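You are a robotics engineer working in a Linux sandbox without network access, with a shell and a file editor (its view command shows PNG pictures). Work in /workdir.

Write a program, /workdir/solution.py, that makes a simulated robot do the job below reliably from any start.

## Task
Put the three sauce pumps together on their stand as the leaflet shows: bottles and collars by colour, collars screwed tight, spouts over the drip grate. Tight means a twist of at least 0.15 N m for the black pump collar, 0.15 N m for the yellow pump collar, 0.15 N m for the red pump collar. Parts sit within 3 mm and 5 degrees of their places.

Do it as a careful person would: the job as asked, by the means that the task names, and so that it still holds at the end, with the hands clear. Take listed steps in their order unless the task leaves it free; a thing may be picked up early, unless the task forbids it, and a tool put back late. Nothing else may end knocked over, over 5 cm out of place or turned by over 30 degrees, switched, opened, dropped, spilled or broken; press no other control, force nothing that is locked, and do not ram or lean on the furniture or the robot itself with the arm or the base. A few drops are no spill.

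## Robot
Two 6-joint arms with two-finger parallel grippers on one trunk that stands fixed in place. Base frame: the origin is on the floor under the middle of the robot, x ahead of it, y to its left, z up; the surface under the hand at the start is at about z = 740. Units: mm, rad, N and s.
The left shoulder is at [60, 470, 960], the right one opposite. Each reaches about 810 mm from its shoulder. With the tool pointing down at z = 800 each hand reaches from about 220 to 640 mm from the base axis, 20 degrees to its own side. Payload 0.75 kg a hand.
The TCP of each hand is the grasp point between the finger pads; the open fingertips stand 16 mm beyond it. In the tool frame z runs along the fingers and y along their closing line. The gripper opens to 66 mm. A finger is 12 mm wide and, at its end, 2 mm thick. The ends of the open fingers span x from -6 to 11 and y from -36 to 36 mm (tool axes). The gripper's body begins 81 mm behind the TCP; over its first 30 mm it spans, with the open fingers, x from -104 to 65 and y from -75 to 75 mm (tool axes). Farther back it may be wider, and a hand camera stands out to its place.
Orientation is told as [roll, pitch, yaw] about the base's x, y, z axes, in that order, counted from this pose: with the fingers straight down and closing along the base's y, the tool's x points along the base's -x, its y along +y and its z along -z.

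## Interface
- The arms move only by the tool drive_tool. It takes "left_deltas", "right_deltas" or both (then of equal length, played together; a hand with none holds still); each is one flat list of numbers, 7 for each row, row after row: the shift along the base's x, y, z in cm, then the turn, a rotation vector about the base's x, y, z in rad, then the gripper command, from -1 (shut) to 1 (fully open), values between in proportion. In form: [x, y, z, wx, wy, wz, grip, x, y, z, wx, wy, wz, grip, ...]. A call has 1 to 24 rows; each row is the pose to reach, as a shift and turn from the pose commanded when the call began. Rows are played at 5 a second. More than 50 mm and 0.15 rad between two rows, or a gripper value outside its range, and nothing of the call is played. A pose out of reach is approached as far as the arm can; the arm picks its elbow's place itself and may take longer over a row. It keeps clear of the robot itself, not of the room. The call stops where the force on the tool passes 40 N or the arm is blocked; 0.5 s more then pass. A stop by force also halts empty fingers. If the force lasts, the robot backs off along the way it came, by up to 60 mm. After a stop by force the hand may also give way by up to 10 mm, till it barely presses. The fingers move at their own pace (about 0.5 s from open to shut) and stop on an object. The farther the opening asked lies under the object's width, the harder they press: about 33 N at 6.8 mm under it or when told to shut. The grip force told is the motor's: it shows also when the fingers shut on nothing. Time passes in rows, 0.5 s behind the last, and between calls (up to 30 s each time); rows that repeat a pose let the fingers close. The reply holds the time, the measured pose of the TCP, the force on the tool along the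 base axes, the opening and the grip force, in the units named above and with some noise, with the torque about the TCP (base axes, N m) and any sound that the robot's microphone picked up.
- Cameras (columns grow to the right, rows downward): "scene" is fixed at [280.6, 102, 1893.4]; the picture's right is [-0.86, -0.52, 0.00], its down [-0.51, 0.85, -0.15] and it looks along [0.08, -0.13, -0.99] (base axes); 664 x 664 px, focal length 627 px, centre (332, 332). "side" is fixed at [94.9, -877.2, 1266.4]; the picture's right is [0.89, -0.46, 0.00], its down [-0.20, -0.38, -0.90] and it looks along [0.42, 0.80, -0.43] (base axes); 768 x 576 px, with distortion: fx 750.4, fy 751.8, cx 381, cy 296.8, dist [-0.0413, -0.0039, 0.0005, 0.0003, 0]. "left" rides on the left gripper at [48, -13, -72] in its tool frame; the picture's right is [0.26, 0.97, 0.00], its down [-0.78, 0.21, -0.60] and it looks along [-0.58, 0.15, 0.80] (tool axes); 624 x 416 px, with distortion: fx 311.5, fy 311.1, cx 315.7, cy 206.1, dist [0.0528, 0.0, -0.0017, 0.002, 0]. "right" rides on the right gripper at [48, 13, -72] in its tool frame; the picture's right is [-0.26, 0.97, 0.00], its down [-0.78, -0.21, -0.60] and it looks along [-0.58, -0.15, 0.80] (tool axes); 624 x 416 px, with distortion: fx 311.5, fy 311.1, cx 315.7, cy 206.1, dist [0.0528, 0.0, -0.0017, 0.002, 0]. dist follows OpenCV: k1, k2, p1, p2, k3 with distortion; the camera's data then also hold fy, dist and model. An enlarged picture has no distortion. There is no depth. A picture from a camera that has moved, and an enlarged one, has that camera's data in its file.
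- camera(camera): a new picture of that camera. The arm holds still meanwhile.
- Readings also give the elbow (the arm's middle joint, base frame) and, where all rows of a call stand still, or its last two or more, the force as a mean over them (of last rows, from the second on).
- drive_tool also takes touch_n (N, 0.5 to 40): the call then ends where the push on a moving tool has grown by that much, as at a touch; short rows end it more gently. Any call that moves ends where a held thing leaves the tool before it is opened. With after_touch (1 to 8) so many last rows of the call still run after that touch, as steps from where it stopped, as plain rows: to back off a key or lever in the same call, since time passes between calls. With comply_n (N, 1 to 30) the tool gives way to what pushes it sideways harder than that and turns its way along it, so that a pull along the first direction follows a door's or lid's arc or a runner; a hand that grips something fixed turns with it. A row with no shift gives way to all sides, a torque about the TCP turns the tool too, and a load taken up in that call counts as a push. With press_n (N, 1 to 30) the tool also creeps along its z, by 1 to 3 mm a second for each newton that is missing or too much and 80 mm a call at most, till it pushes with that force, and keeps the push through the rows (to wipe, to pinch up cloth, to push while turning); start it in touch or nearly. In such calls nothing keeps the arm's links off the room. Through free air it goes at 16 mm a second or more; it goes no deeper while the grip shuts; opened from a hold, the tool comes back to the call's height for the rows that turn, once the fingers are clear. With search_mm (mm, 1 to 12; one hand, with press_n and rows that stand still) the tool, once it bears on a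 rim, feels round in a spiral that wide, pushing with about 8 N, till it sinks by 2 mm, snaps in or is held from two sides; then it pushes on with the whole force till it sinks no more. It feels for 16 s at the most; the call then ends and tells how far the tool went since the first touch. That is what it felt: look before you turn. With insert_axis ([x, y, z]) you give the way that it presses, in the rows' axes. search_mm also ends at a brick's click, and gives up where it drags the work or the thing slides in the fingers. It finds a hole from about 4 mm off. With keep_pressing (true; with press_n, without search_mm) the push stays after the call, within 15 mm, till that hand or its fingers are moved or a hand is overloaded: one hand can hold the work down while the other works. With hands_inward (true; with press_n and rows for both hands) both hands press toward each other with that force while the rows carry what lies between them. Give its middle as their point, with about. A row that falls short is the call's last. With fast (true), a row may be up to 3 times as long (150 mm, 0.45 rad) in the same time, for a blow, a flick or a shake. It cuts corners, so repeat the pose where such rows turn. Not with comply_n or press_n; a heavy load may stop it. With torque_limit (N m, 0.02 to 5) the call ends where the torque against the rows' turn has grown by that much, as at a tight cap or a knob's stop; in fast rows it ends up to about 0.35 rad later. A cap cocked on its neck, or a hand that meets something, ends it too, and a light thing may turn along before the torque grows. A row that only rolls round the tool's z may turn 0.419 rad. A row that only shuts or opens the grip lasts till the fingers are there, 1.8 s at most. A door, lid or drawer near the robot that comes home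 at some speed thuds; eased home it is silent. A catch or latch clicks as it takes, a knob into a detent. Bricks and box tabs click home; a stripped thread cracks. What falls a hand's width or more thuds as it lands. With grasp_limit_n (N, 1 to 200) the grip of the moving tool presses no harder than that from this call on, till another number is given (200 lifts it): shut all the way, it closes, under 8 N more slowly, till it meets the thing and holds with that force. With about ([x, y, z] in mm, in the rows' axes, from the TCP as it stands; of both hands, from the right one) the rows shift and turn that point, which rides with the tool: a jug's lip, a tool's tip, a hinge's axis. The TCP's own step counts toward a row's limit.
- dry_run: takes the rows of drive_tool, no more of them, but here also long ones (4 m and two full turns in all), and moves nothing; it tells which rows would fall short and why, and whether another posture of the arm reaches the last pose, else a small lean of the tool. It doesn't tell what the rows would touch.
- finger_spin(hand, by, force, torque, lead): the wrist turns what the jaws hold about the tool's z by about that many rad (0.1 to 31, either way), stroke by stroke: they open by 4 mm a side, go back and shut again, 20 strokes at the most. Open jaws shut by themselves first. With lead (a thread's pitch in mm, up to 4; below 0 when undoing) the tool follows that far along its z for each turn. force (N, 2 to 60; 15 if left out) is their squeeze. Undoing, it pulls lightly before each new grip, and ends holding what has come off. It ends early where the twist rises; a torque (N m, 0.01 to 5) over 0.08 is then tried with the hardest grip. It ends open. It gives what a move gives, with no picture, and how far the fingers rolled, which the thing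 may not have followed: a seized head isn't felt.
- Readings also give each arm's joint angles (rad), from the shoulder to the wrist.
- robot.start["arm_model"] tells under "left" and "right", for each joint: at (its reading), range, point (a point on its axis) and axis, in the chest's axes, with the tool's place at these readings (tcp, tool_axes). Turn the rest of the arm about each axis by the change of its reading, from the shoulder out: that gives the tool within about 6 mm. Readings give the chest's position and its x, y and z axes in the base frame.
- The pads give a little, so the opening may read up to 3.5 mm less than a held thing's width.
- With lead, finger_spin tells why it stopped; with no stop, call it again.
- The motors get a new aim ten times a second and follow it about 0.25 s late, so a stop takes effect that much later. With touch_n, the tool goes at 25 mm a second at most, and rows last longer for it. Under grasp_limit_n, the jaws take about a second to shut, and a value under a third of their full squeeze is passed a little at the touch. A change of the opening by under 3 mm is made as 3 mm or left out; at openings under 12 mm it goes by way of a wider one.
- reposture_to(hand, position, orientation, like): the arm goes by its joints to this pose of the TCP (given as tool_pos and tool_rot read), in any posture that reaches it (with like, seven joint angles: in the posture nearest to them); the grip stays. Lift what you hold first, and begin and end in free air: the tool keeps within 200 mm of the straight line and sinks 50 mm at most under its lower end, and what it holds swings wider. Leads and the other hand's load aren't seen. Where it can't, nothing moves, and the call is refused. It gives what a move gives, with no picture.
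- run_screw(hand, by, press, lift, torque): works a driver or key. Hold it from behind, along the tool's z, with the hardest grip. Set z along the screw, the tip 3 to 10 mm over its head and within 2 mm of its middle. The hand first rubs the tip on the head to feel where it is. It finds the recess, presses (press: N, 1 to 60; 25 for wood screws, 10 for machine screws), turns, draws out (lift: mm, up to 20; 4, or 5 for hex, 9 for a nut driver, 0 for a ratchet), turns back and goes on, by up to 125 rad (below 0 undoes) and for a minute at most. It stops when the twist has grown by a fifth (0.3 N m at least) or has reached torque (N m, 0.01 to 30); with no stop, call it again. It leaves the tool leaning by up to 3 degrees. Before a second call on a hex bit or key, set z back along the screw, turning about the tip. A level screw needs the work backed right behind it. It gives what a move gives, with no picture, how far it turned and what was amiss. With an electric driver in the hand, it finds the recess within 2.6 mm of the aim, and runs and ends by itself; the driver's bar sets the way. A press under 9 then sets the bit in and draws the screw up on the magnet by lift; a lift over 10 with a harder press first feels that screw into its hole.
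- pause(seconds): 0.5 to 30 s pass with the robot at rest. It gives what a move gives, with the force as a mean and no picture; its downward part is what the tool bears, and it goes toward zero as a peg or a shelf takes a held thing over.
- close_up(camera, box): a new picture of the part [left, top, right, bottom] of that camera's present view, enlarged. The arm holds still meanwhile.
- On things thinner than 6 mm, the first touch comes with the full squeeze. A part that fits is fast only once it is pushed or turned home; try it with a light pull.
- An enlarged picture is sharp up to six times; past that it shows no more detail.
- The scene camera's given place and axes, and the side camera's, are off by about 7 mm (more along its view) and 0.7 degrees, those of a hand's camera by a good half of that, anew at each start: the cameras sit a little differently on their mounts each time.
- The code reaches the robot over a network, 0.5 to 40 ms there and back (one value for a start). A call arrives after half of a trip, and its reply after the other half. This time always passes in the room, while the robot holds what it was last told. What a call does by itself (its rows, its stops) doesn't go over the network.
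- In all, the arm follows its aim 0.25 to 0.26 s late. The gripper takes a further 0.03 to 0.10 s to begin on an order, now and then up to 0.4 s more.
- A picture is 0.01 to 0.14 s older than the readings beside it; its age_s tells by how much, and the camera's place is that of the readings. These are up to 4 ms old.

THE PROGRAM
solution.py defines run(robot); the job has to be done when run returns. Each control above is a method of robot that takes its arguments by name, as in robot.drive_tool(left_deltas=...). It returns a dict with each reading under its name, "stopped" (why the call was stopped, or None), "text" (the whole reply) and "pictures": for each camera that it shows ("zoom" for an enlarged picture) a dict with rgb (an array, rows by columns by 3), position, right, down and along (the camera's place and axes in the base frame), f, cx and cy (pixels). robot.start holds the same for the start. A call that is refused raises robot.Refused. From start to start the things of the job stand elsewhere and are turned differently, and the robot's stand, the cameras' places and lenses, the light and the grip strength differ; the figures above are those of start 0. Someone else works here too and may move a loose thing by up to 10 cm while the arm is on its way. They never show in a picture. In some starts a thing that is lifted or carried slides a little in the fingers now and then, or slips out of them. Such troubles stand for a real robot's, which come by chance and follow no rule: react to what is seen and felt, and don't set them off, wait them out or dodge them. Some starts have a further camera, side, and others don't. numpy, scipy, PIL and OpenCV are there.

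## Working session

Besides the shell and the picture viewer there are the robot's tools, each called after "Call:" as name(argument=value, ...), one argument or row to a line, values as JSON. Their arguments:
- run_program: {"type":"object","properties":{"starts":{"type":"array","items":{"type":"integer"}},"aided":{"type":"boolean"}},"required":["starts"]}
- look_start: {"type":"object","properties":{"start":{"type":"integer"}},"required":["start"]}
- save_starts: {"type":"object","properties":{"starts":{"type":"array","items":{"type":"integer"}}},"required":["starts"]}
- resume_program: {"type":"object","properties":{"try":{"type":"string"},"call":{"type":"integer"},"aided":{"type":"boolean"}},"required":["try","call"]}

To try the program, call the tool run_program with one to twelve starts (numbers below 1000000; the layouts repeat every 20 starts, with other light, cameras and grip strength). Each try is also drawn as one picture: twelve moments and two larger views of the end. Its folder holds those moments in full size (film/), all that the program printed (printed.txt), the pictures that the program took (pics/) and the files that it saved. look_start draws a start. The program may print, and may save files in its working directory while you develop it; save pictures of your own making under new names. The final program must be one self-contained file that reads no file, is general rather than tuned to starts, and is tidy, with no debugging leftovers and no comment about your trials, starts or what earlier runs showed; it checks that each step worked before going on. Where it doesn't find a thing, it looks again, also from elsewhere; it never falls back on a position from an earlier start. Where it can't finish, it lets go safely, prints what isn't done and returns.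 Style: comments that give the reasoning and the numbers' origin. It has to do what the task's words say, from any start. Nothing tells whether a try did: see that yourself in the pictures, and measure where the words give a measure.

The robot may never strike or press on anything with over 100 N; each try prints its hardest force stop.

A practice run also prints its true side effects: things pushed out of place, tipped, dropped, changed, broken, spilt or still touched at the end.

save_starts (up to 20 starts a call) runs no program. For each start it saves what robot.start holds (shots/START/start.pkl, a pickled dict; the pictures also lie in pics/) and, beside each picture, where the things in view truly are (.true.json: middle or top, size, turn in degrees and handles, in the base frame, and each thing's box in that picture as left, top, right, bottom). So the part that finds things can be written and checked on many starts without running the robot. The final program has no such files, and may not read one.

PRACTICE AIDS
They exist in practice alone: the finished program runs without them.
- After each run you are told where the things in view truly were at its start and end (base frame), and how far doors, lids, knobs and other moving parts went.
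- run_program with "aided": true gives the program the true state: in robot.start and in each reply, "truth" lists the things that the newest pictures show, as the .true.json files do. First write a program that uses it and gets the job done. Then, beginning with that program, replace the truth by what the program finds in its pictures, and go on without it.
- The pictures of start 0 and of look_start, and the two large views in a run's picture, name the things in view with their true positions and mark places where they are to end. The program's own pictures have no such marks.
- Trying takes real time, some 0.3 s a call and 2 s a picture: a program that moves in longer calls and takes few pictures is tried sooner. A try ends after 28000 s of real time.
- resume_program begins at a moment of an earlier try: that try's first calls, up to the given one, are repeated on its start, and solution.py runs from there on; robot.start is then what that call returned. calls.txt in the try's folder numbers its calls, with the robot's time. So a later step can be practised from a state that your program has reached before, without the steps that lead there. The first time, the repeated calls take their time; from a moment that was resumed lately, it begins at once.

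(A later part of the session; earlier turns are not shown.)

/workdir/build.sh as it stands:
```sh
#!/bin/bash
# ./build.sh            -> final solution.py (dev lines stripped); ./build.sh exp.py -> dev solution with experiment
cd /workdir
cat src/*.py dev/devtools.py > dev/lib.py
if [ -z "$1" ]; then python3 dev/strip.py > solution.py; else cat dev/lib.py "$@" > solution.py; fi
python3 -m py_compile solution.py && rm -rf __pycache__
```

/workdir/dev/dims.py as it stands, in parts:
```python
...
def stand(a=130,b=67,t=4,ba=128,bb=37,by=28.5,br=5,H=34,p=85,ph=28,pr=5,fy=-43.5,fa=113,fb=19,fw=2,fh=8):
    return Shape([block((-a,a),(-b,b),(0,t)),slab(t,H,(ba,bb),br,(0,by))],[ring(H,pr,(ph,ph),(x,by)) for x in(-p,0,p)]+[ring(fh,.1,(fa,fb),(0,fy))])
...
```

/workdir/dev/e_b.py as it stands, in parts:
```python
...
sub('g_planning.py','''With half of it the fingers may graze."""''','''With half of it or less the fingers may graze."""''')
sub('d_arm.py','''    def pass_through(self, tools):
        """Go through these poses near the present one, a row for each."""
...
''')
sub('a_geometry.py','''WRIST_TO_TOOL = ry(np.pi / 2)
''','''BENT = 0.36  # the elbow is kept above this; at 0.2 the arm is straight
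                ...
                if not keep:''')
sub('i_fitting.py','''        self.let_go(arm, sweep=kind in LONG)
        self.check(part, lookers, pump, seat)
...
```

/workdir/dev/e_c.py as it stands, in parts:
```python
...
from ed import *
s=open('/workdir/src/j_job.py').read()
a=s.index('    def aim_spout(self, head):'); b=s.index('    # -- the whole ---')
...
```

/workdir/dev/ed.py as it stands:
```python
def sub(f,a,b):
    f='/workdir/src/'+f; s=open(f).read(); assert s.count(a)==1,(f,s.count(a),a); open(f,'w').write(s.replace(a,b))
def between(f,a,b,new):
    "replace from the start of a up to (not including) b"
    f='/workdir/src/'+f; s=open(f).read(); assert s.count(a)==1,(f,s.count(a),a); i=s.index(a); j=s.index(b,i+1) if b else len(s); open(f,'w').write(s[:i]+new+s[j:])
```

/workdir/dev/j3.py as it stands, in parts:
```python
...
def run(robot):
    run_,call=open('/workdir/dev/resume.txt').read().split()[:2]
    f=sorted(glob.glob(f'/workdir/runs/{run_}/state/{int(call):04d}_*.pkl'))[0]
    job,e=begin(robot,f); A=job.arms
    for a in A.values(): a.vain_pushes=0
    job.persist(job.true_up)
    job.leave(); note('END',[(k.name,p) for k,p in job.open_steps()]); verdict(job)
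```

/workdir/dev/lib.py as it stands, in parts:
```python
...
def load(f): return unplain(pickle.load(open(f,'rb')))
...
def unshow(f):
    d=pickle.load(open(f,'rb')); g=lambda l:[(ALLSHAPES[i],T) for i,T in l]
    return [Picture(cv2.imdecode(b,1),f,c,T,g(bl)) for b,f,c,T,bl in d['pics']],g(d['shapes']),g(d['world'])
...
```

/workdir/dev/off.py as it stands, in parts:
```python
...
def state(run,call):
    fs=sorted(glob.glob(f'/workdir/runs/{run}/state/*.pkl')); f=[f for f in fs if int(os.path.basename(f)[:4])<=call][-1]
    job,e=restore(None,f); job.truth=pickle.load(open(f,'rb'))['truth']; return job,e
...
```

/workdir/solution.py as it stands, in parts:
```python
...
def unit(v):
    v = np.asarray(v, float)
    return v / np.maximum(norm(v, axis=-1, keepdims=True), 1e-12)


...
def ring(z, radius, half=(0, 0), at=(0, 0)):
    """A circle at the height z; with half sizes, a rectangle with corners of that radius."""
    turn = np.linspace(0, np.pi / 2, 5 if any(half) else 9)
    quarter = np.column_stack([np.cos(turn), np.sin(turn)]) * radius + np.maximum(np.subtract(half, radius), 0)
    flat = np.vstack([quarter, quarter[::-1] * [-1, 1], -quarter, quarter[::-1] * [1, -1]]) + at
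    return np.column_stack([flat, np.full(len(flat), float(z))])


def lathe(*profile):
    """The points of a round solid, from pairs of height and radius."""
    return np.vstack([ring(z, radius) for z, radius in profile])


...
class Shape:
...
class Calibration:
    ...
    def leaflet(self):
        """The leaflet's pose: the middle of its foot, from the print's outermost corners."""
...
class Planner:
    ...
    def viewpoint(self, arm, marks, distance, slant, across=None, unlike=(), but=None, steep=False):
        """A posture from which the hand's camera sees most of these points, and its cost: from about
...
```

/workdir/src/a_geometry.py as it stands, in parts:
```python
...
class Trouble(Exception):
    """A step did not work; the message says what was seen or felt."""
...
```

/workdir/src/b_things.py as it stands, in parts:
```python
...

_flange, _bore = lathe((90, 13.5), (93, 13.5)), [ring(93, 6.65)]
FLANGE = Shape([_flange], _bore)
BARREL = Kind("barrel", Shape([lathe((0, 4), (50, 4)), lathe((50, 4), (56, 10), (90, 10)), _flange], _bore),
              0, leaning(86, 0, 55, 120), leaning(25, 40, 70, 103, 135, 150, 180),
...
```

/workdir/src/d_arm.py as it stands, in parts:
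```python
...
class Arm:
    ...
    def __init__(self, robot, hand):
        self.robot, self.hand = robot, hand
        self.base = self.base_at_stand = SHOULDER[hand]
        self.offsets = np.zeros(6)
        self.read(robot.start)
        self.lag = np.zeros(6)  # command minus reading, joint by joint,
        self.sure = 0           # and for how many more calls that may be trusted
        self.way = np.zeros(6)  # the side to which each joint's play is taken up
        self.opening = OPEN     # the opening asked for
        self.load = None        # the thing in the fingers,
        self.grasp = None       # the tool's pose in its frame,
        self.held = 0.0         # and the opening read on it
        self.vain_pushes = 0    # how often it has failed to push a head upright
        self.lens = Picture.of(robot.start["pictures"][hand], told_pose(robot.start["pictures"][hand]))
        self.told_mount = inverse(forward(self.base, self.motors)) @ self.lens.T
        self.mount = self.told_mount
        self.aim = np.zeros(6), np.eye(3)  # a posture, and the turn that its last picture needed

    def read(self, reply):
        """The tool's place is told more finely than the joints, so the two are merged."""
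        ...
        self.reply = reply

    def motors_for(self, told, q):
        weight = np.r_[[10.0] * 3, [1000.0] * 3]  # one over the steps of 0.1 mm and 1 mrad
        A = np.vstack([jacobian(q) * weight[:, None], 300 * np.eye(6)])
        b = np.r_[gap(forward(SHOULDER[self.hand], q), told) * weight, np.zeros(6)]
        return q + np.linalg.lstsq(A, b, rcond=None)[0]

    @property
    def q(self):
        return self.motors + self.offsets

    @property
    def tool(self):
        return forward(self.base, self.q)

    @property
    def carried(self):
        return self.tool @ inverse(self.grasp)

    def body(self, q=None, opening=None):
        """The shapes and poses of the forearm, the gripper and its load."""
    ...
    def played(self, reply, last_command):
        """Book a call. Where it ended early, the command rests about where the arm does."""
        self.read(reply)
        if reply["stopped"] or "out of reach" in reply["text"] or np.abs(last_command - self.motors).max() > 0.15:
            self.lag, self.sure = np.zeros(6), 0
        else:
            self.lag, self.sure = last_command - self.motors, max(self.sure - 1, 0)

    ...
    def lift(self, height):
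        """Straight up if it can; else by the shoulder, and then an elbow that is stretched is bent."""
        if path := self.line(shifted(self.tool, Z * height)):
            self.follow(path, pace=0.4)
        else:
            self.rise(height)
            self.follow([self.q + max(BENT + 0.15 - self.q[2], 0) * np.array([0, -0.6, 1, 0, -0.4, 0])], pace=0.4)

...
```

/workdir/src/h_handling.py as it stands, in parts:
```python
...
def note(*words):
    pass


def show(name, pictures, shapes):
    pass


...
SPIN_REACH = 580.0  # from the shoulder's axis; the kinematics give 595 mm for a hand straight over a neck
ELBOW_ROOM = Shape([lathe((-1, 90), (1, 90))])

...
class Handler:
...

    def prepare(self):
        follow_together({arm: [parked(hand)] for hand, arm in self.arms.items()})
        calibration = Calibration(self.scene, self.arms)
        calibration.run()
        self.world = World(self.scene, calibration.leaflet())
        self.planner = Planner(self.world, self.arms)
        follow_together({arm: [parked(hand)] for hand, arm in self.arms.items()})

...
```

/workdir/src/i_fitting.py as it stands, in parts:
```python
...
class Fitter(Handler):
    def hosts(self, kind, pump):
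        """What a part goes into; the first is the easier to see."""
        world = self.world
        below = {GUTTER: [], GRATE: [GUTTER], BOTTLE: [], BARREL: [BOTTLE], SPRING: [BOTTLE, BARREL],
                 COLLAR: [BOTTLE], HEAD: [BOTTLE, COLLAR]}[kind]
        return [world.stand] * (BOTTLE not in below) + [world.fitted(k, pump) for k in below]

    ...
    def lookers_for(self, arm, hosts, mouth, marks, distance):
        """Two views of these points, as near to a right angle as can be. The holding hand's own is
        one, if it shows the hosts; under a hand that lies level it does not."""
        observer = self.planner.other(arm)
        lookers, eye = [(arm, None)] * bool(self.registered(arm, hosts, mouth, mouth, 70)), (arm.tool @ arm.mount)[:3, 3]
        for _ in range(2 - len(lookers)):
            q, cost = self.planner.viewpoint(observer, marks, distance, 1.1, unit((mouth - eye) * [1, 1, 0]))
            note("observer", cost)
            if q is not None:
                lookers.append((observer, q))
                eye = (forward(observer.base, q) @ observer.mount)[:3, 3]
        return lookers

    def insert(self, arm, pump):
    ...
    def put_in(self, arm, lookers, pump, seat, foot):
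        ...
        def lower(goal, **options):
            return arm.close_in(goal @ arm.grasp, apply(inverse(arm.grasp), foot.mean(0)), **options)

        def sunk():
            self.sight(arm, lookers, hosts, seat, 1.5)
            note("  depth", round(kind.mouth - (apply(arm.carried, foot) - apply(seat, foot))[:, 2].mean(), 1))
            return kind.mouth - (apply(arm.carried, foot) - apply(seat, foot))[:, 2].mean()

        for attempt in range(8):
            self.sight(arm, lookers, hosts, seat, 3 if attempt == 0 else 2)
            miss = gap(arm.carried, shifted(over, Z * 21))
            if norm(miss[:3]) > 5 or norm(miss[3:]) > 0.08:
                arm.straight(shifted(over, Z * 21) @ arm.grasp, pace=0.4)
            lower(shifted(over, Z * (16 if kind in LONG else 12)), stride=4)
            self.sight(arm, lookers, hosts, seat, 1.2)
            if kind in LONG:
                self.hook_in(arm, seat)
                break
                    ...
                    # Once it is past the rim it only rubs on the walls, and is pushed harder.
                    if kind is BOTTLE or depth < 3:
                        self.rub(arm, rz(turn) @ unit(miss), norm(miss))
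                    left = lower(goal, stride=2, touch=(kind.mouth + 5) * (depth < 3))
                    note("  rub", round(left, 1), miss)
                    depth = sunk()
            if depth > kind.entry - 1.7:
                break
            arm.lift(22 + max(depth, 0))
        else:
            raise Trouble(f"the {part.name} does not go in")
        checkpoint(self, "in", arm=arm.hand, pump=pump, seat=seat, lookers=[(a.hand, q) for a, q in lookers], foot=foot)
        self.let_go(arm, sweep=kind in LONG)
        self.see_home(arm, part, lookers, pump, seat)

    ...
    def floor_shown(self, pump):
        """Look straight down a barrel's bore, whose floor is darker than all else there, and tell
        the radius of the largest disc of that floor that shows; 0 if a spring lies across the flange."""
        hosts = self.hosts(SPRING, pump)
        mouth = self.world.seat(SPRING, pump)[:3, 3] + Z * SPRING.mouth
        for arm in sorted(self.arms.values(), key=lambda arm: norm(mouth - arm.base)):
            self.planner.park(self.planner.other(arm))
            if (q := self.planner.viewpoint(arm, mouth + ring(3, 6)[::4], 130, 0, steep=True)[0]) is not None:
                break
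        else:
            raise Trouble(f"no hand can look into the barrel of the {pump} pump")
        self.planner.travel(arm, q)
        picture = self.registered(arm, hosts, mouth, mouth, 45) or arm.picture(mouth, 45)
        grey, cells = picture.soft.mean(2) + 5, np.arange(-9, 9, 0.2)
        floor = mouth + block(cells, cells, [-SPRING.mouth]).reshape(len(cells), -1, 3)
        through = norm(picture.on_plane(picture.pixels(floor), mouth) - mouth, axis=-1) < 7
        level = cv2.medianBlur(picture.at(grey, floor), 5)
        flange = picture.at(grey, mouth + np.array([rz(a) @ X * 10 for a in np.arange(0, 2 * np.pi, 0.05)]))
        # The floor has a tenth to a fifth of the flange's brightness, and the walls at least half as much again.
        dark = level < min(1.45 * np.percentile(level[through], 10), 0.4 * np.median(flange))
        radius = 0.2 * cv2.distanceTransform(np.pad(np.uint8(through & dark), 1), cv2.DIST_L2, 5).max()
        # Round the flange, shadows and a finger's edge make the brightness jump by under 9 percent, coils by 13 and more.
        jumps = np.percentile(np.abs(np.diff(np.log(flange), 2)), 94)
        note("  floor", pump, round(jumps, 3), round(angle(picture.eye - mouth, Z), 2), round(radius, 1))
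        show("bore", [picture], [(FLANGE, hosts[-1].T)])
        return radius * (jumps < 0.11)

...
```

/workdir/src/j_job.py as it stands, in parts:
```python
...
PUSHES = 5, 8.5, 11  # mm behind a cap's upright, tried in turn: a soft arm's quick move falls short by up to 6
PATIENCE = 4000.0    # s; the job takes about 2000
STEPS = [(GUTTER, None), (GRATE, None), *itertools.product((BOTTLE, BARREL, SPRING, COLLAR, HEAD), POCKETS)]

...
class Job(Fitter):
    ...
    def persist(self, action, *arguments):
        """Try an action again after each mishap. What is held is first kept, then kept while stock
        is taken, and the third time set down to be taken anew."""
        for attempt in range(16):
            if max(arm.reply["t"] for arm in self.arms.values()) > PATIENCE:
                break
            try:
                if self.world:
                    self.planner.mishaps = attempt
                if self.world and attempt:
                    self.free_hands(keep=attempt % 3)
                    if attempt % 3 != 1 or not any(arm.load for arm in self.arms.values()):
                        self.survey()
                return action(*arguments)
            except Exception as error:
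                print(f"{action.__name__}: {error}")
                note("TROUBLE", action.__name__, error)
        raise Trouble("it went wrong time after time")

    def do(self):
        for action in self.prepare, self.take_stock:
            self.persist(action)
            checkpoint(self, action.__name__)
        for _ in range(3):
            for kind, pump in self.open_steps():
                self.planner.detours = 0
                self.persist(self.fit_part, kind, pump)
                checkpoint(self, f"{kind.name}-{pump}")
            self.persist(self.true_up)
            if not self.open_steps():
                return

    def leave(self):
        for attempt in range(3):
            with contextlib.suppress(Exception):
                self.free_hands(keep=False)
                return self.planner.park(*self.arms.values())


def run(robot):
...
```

Call:
resume_program(
  try="063_start166",
  call=1243,
)

```text
start 166: the program ran to its end; ended at 2016 s after 133 calls; force stops 0; side effects: none; picture: runs/065_start166/film.png
truly, at the start (base frame, mm): sauce stand middle [476.0, -9.0, 757.0], turned 18.0 degrees; black sauce bottle middle [564.0, 300.0, 799.0], turned -93.0 degrees; pump barrel middle [643.0, -316.0, 755.0], turned 35.0 degrees; pump spring middle [461.0, -158.0, 751.0], turned 125.0 degrees; pump head middle [338.0, -424.0, 753.0], turned -8.0 degrees; yellow sauce bottle middle [613.0, 208.0, 799.0], turned -128.0 degrees; pump barrel middle [607.0, -237.0, 757.0], turned 16.0 degrees; pump spring middle [292.0, -281.0, 751.0], turned -80.0 degrees; pump head middle [455.0, -310.0, 777.0], turned -90.0 degrees; red sauce bottle middle [653.0, 334.0, 795.0], turned -114.0 degrees; pump barrel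 middle [571.0, -336.0, 782.0], turned 68.0 degrees; pump spring middle [409.0, -351.0, 759.0], turned -50.0 degrees; pump head middle [455.0, -395.0, 777.0], turned -90.0 degrees; drip gutter middle [409.0, 309.0, 756.0], turned -93.0 degrees; drip grate middle [342.0, 313.0, 758.0], turned -93.0 degrees; black pump collar middle [496.0, 202.0, 760.0], turned 85.0 degrees
truly, at the end (base frame, mm): sauce stand middle [397.0, 49.0, 757.0], turned 18.0 degrees; black sauce bottle middle [307.0, 50.0, 797.0], turned -162.0 degrees; pump head middle [479.0, 74.0, 868.0], turned 20.0 degrees; yellow sauce bottle middle [389.0, 77.0, 797.0], turned -162.0 degrees; pump head middle [398.0, 48.0, 869.0], turned 18.0 degrees; red sauce bottle middle [469.0, 103.0, 797.0], turned -162.0 degrees; pump head middle [316.0, 22.0, 869.0], turned 17.0 degrees; drip gutter middle [409.0, 8.0, 754.0], turned -162.0 degrees; drip grate middle [408.0, 9.0, 767.0], turned -162.0 degrees; black pump collar middle [307.0, 50.0, 849.0], turned -14.0 degrees; yellow pump collar middle [389.0, 77.0, 849.0], turned -102.0 degrees; red pump collar middle [469.0, 103.0, 849.0], turned -168.0 degrees; green sauce lid middle [400.0, -805.0, 752.0], turned -90.0 degrees
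```

```bash
cd /workdir; grep -h "pushed\|spout\|END\|TROUBLE" runs/065*/log.txt | cut -c1-90; ./build.sh; python -m pyflakes solution.py 2>&1 | head; sed -n 1,45p solution.py; grep -n "note\|show(\|checkpoint\|TRACE" solution.py; cat dev/strip.py
```

```text
[1244 t1836 c1] check head spout black 0.57 1.2 6.0
[1245 t1836 c2] check head spout red 0.58 -2.2 4.8
[1246 t1836 c2] check head spout yellow 0.58 -1.0 5.2
[1258 t1854 c3]   pushed 5 -20.5 False [-2.38  0.27 -1.54] 14.4
[1263 t1864 c3] check head spout black 0.54 1.1 5.8
[1264 t1864 c4] check head spout black 0.54 1.1 5.8
[1265 t1864 c4] check head spout red 0.58 -2.2 4.7
[1266 t1864 c5] check head spout yellow 0.59 -1.0 5.2
[1277 t1882 c5]   pushed 8.5 -20.5 False [-0.71 -0.02 -1.81] 14.4
[1282 t1891 c6] check head spout black 0.61 3.8 1.1
[1283 t1891 c7] check head spout black 0.61 3.8 1.1
[1284 t1891 c7] check head spout red 0.58 -2.2 4.8
[1285 t1891 c8] check head spout yellow 0.58 -1.0 5.2
[1296 t1909 c8]   pushed 8.5 -22.0 False [-0.91  0.27 -0.93] 14.4
[1301 t1919 c9] check head spout yellow 0.65 -3.3 2.6
[1302 t1919 c10] check head spout black 0.6 4.0 1.5
[1303 t1919 c10] check head spout red 0.57 -2.2 4.8
[1304 t1919 c11] check head spout yellow 0.64 -3.3 2.6
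[1316 t1938 c11]   pushed 8.5 -25.5 False [-1.5   0.21 -0.51] 14.4
[1321 t1947 c12] check head spout red 0.6 -2.3 4.5
[1322 t1947 c12] check head spout black 0.59 4.1 2.3
[1323 t1947 c13] check head spout red 0.6 -2.3 4.6
[1324 t1947 c13] check head spout yellow 0.64 -3.0 4.3
[1339 t1969 c14]   pushed 11 -22.5 True [0.27 0.08 0.2 ] 13.8
[1344 t1978 c15] check head spout yellow 0.64 -0.8 0.0
[1345 t1978 c15] check head spout black 0.59 4.1 3.4
[1346 t1978 c16] check head spout red 0.59 -2.2 4.7
[1347 t1978 c16] check head spout yellow 0.65 -0.8 0.0
[1365 t2002 c17]   pushed 11 -20.5 True [-1.08 -0.4  -0.37] 13.6
[1370 t2012 c17] check head spout black 0.61 0.2 1.5
[1371 t2012 c18] check head spout black 0.6 0.2 1.5
[1372 t2012 c18] check head spout red 0.59 -2.1 4.7
[1373 t2012 c19] check head spout yellow 0.65 -0.7 0.9
[1375 t2016 c19] END [('head', 'red')]
python3.13: No module named pyflakes
import contextlib
import dataclasses
import functools
import itertools

import cv2
import numpy as np
from scipy.optimize import least_squares
from scipy.spatial import ConvexHull
from scipy.spatial.transform import Rotation

cv2.setNumThreads(1)

# ---------------------------------------------------------------------------
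# Poses are 4 x 4 matrices in the base frame; lengths in mm, angles in rad.
# ---------------------------------------------------------------------------

X, Y, Z = np.eye(3)
DOWN = np.diag([-1.0, 1.0, -1.0])  # the tool's axes at orientation [0, 0, 0]
TABLE = 740.0                      # height of the table top, from the robot's description
rad = np.radians
norm = np.linalg.norm


class Trouble(Exception):
    """A step did not work; the message says what was seen or felt."""


class NoWay(Trouble):
    """An arm has not been moved, because no way was clear."""


def unit(v):
    v = np.asarray(v, float)
    return v / np.maximum(norm(v, axis=-1, keepdims=True), 1e-12)


def rotation(vector):
    return cv2.Rodrigues(np.asarray(vector, float))[0]


def rotvec(R):
    return Rotation.from_matrix(R).as_rotvec()


import glob,re
s=''.join(open(f).read() for f in sorted(glob.glob('/workdir/src/*.py')))
s=re.sub(r'def (note|show|checkpoint)\(.*\):\n    pass\n\n\n','',s)
s=re.sub(r'(?m)^ *(note\(|show\(|checkpoint\(|TRACE).*\n','',s)
print(s,end='')
```

```bash
cd /workdir; for d in runs/063*; do echo $d $(grep -c drive_tool $d/calls.txt) $(wc -l < $d/calls.txt) $(tail -1 $d/calls.txt); done
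cat > /tmp/e4.py <<'E'
import sys; sys.path.insert(0,'/workdir/dev')
from ed import *
sub('a_geometry.py','import contextlib\n','''"""Put three sauce pumps together on their stand.

The cameras and the arms are first calibrated against each other on the leaflet. The parts are found
by fitting their shapes to the edges in the scene camera's picture, and again from close by before
each grasp. They go in in the leaflet's order: gutter, grate, bottles, barrels, springs, collars and
heads, each under the eyes of both hands' cameras, and each is looked at once it has been let go.
The stand is drawn nearer where the hands could not spin the collars otherwise.
"""

import contextlib
''')
sub('d_arm.py','''        self.offsets = np.zeros(6)
''','''        self.offsets = np.zeros(6)
        self.moves = 0
''')
sub('d_arm.py','''        self.read(reply)
        if reply["stopped"] or "out of reach" in reply["text"] or np''','''        self.read(reply)
        self.moves += 1
        if reply["stopped"] or "out of reach" in reply["text"] or np''')
sub('j_job.py','''PATIENCE = 4000.0    # s; the job takes about 2000
''','')
sub('j_job.py','''            if max(arm.reply["t"] for arm in self.arms.values()) > PATIENCE:
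''','''            if self.weary:
''')
sub('h_handling.py','''ELBOW_ROOM =''','''PATIENCE = 1800     # moves, after which it gives up; the job takes about 1200
ELBOW_ROOM =''')
sub('h_handling.py','''    def prepare(self):
''','''    @property
    def weary(self):
        return sum(arm.moves for arm in self.arms.values()) > PATIENCE

    def prepare(self):
''')
sub('i_fitting.py','''            arm.lift(22 + max(depth, 0))
        else:
            raise Trouble(f"the {part.name} does not go in")
''','''            arm.lift(22 + max(depth, 0))
            if attempt == 7 or self.weary:
                raise Trouble(f"the {part.name} does not go in")
''')
sub('i_fitting.py','''        for attempt in range(8):
            self.sight''','''        for attempt in itertools.count():
            self.sight''')
E
python /tmp/e4.py; ./build.sh; cat > /tmp/lint.py <<'E'
import ast,builtins
t=ast.parse(open('/workdir/solution.py').read())
loads={n.id for n in ast.walk(t) if isinstance(n,ast.Name) and isinstance(n.ctx,ast.Load)}|{n.attr for n in ast.walk(t) if isinstance(n,ast.Attribute) and isinstance(n.ctx,ast.Load)}
stores={n.id for n in ast.walk(t) if isinstance(n,ast.Name) and not isinstance(n.ctx,ast.Load)}|{n.name for n in ast.walk(t) if isinstance(n,(ast.FunctionDef,ast.ClassDef))}|{n.arg for n in ast.walk(t) if isinstance(n,ast.arg)}|{(a.asname or a.name) for n in ast.walk(t) if isinstance(n,(ast.Import,ast.ImportFrom)) for a in n.names}|{n.name for n in ast.walk(t) if isinstance(n,ast.ExceptHandler)}
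print('unused',stores-loads-{None}, {n.attr for n in ast.walk(t) if isinstance(n,ast.Attribute) and isinstance(n.ctx,ast.Store)}-loads)
print('undefined',{n.id for n in ast.walk(t) if isinstance(n,ast.Name)}-stores-set(dir(builtins)))
for f in ast.walk(t):
    if isinstance(f,ast.FunctionDef):
        l={n.id for n in ast.walk(f) if isinstance(n,ast.Name) and isinstance(n.ctx,ast.Load)}
        s={n.id for n in ast.walk(f) if isinstance(n,ast.Name) and isinstance(n.ctx,ast.Store)}|{a.arg for a in f.args.args}
        if s-l-{'_','self'}: print(f.name,s-l-{'_','self'})
E
python /tmp/lint.py; python -c "import solution"; grep -n -i "start [0-9]\|trial\|earlier run\|debug\|open(" solution.py
```

```text
runs/063_start160 1121 1594 1594 2389.1 s camera
runs/063_start161 1574 2186 2186 2605.4 s camera
runs/063_start163 1233 1730 1730 2573.2 s camera
runs/063_start164 1137 1636 1636 2457.0 s camera
runs/063_start165 1271 1713 1713 2424.3 s camera
runs/063_start166 1161 1592 1592 2334.4 s camera
runs/063_start168 1426 1938 1938 2785.3 s camera
runs/063_start170 1026 1395 1395 1966.0 s camera
runs/063_start172 1116 1562 1562 2259.7 s camera
runs/063_start173 1174 1697 1697 2501.6 s camera
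runs/063_start175 970 1296 1296 1865.6 s camera
runs/063_start179 1202 1644 1644 2491.8 s camera
unused {'_', 'FLANGE', '__init__'} set()
undefined set()
lookers_for {'cost'}
leave {'attempt'}
```

```bash
cd /workdir; cat > /tmp/e5.py <<'E'
import sys; sys.path.insert(0,'/workdir/dev')
from ed import *
sub('h_handling.py','PATIENCE = 1800 ','PATIENCE = 1750 ')
sub('b_things.py','''_flange, _bore = lathe((90, 13.5), (93, 13.5)), [ring(93, 6.65)]
FLANGE = Shape([_flange], _bore)
''','''_flange, _bore = lathe((90, 13.5), (93, 13.5)), [ring(93, 6.65)]
''')
sub('i_fitting.py','''        show("bore", [picture], [(FLANGE, hosts[-1].T)])
''','')
sub('i_fitting.py','''            q, cost = self.planner.viewpoint(observer, marks, distance, 1.1, unit((mouth - eye) * [1, 1, 0]))
            note("observer", cost)
''','''            q, _ = self.planner.viewpoint(observer, marks, distance, 1.1, unit((mouth - eye) * [1, 1, 0]))
''')
sub('j_job.py','''        for attempt in range(3):
            with contextlib''','''        for _ in range(3):
            with contextlib''')
E
python /tmp/e5.py; ./build.sh; python /tmp/lint.py; cat > /tmp/smoke.py <<'E'
import sys,glob,pickle; sys.path.insert(0,'/workdir')
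import solution as S, numpy as np
start=pickle.load(open(sorted(glob.glob('/workdir/shots/*/start.pkl'))[0],'rb'))
class R:
    class Refused(Exception): pass
    start=start
    def drive_tool(s,**k): raise RuntimeError('smoke')
    def pause(s,**k): return start
S.run(R())
sys.path.insert(0,'/workdir/dev')
from off import *
job,e=state('063_start161',899)
for c in ('0849','0654'):
    (P,),shapes,_=unshow(f'/workdir/runs/063_start161/show/{c}_bore.pkl')
    job.registered=lambda *a:P; job.planner.park=job.planner.travel=lambda *a:None; lib.show=lambda *a:None
    print(c,job.floor_shown('yellow' if c=='0849' else 'black'))
E
python /tmp/smoke.py 2>&1 | uniq -c | cut -c1-200; sed -n '/def put_in/,/def rub/p' solution.py | tail -24; cp -r src old/src_066; cp solution.py old/solution_066.py
```

```text
unused {'_', '__init__'} set()
undefined set()
     16 prepare: smoke
      1 Giving up: it went wrong time after time.
      1 Not done: gutter, grate, bottle (black pump), bottle (yellow pump), bottle (red pump), barrel (black pump), barrel (yellow pump), barrel (red pump), spring (black pump), spring (yellow pump), 
      1 Traceback (most recent call last):
      1   File "/tmp/smoke.py", line 11, in <module>
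      1     from off import *
      1   File "/workdir/dev/off.py", line 2, in <module>
      1     from lib import *
      1   File "/workdir/dev/lib.py", line 2979, in <module>
      1     ALLSHAPES=[k.shape for k in KINDS]+FINGERS+[PALM,ARM_TUBE]+[k.landmark for k in KINDS]+[FLANGE]
      1                                                                                             ^^^^^^
      1 NameError: name 'FLANGE' is not defined
                        self.rub(arm, rz(turn) @ world.stand.T[:3, 0])
                        left = lower(goal, stride=1.5, touch=10)
                if left <= 4.6:
                    break
            depth = sunk()
            for turn in (0, 0.5, -0.5) * (kind is not COLLAR):
                if depth < kind.entry - 1.7:
                    miss = (apply(seat, foot) - apply(arm.carried, foot)).mean(0) * [1, 1, 0]
                    if norm(miss) > 6:
                        break
                    # Once it is past the rim it only rubs on the walls, and is pushed harder.
                    if kind is BOTTLE or depth < 3:
                        self.rub(arm, rz(turn) @ unit(miss), norm(miss))
                    left = lower(goal, stride=2, touch=(kind.mouth + 5) * (depth < 3))
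                    depth = sunk()
            if depth > kind.entry - 1.7:
                break
            arm.lift(22 + max(depth, 0))
            if attempt == 7 or self.weary:
                raise Trouble(f"the {part.name} does not go in")
        self.let_go(arm, sweep=kind in LONG)
        self.see_home(arm, part, lookers, pump, seat)

    def rub(self, arm, way, miss=0.0):
```

```bash
cd /workdir; sed -i 's/^                    left = lower(goal, stride=2, touch=(kind.mouth + 5)/                    lower(goal, stride=2, touch=(kind.mouth + 5)/' src/i_fitting.py; sed -i 's/+\[FLANGE\]/+[BARREL.shape]/' $(grep -l "ALLSHAPES=" dev/*.py); ./build.sh; python /tmp/lint.py; python /tmp/smoke.py 2>&1 | uniq -c | cut -c1-120; grep -c "note(" solution.py; head -3 solution.py; rm -rf old/src_066; cp -r src old/src_066; cp solution.py old/solution_066.py
```

```text
unused {'__init__', '_'} set()
undefined set()
     16 prepare: smoke
      1 Giving up: it went wrong time after time.
      1 Not done: gutter, grate, bottle (black pump), bottle (yellow pump), bottle (red pump), barrel (black pump), barr
      1 0849 0.0
      1 0654 3.4362798
0
"""Put three sauce pumps together on their stand.

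The cameras and the arms are first calibrated against each other on the leaflet. The parts are found
```

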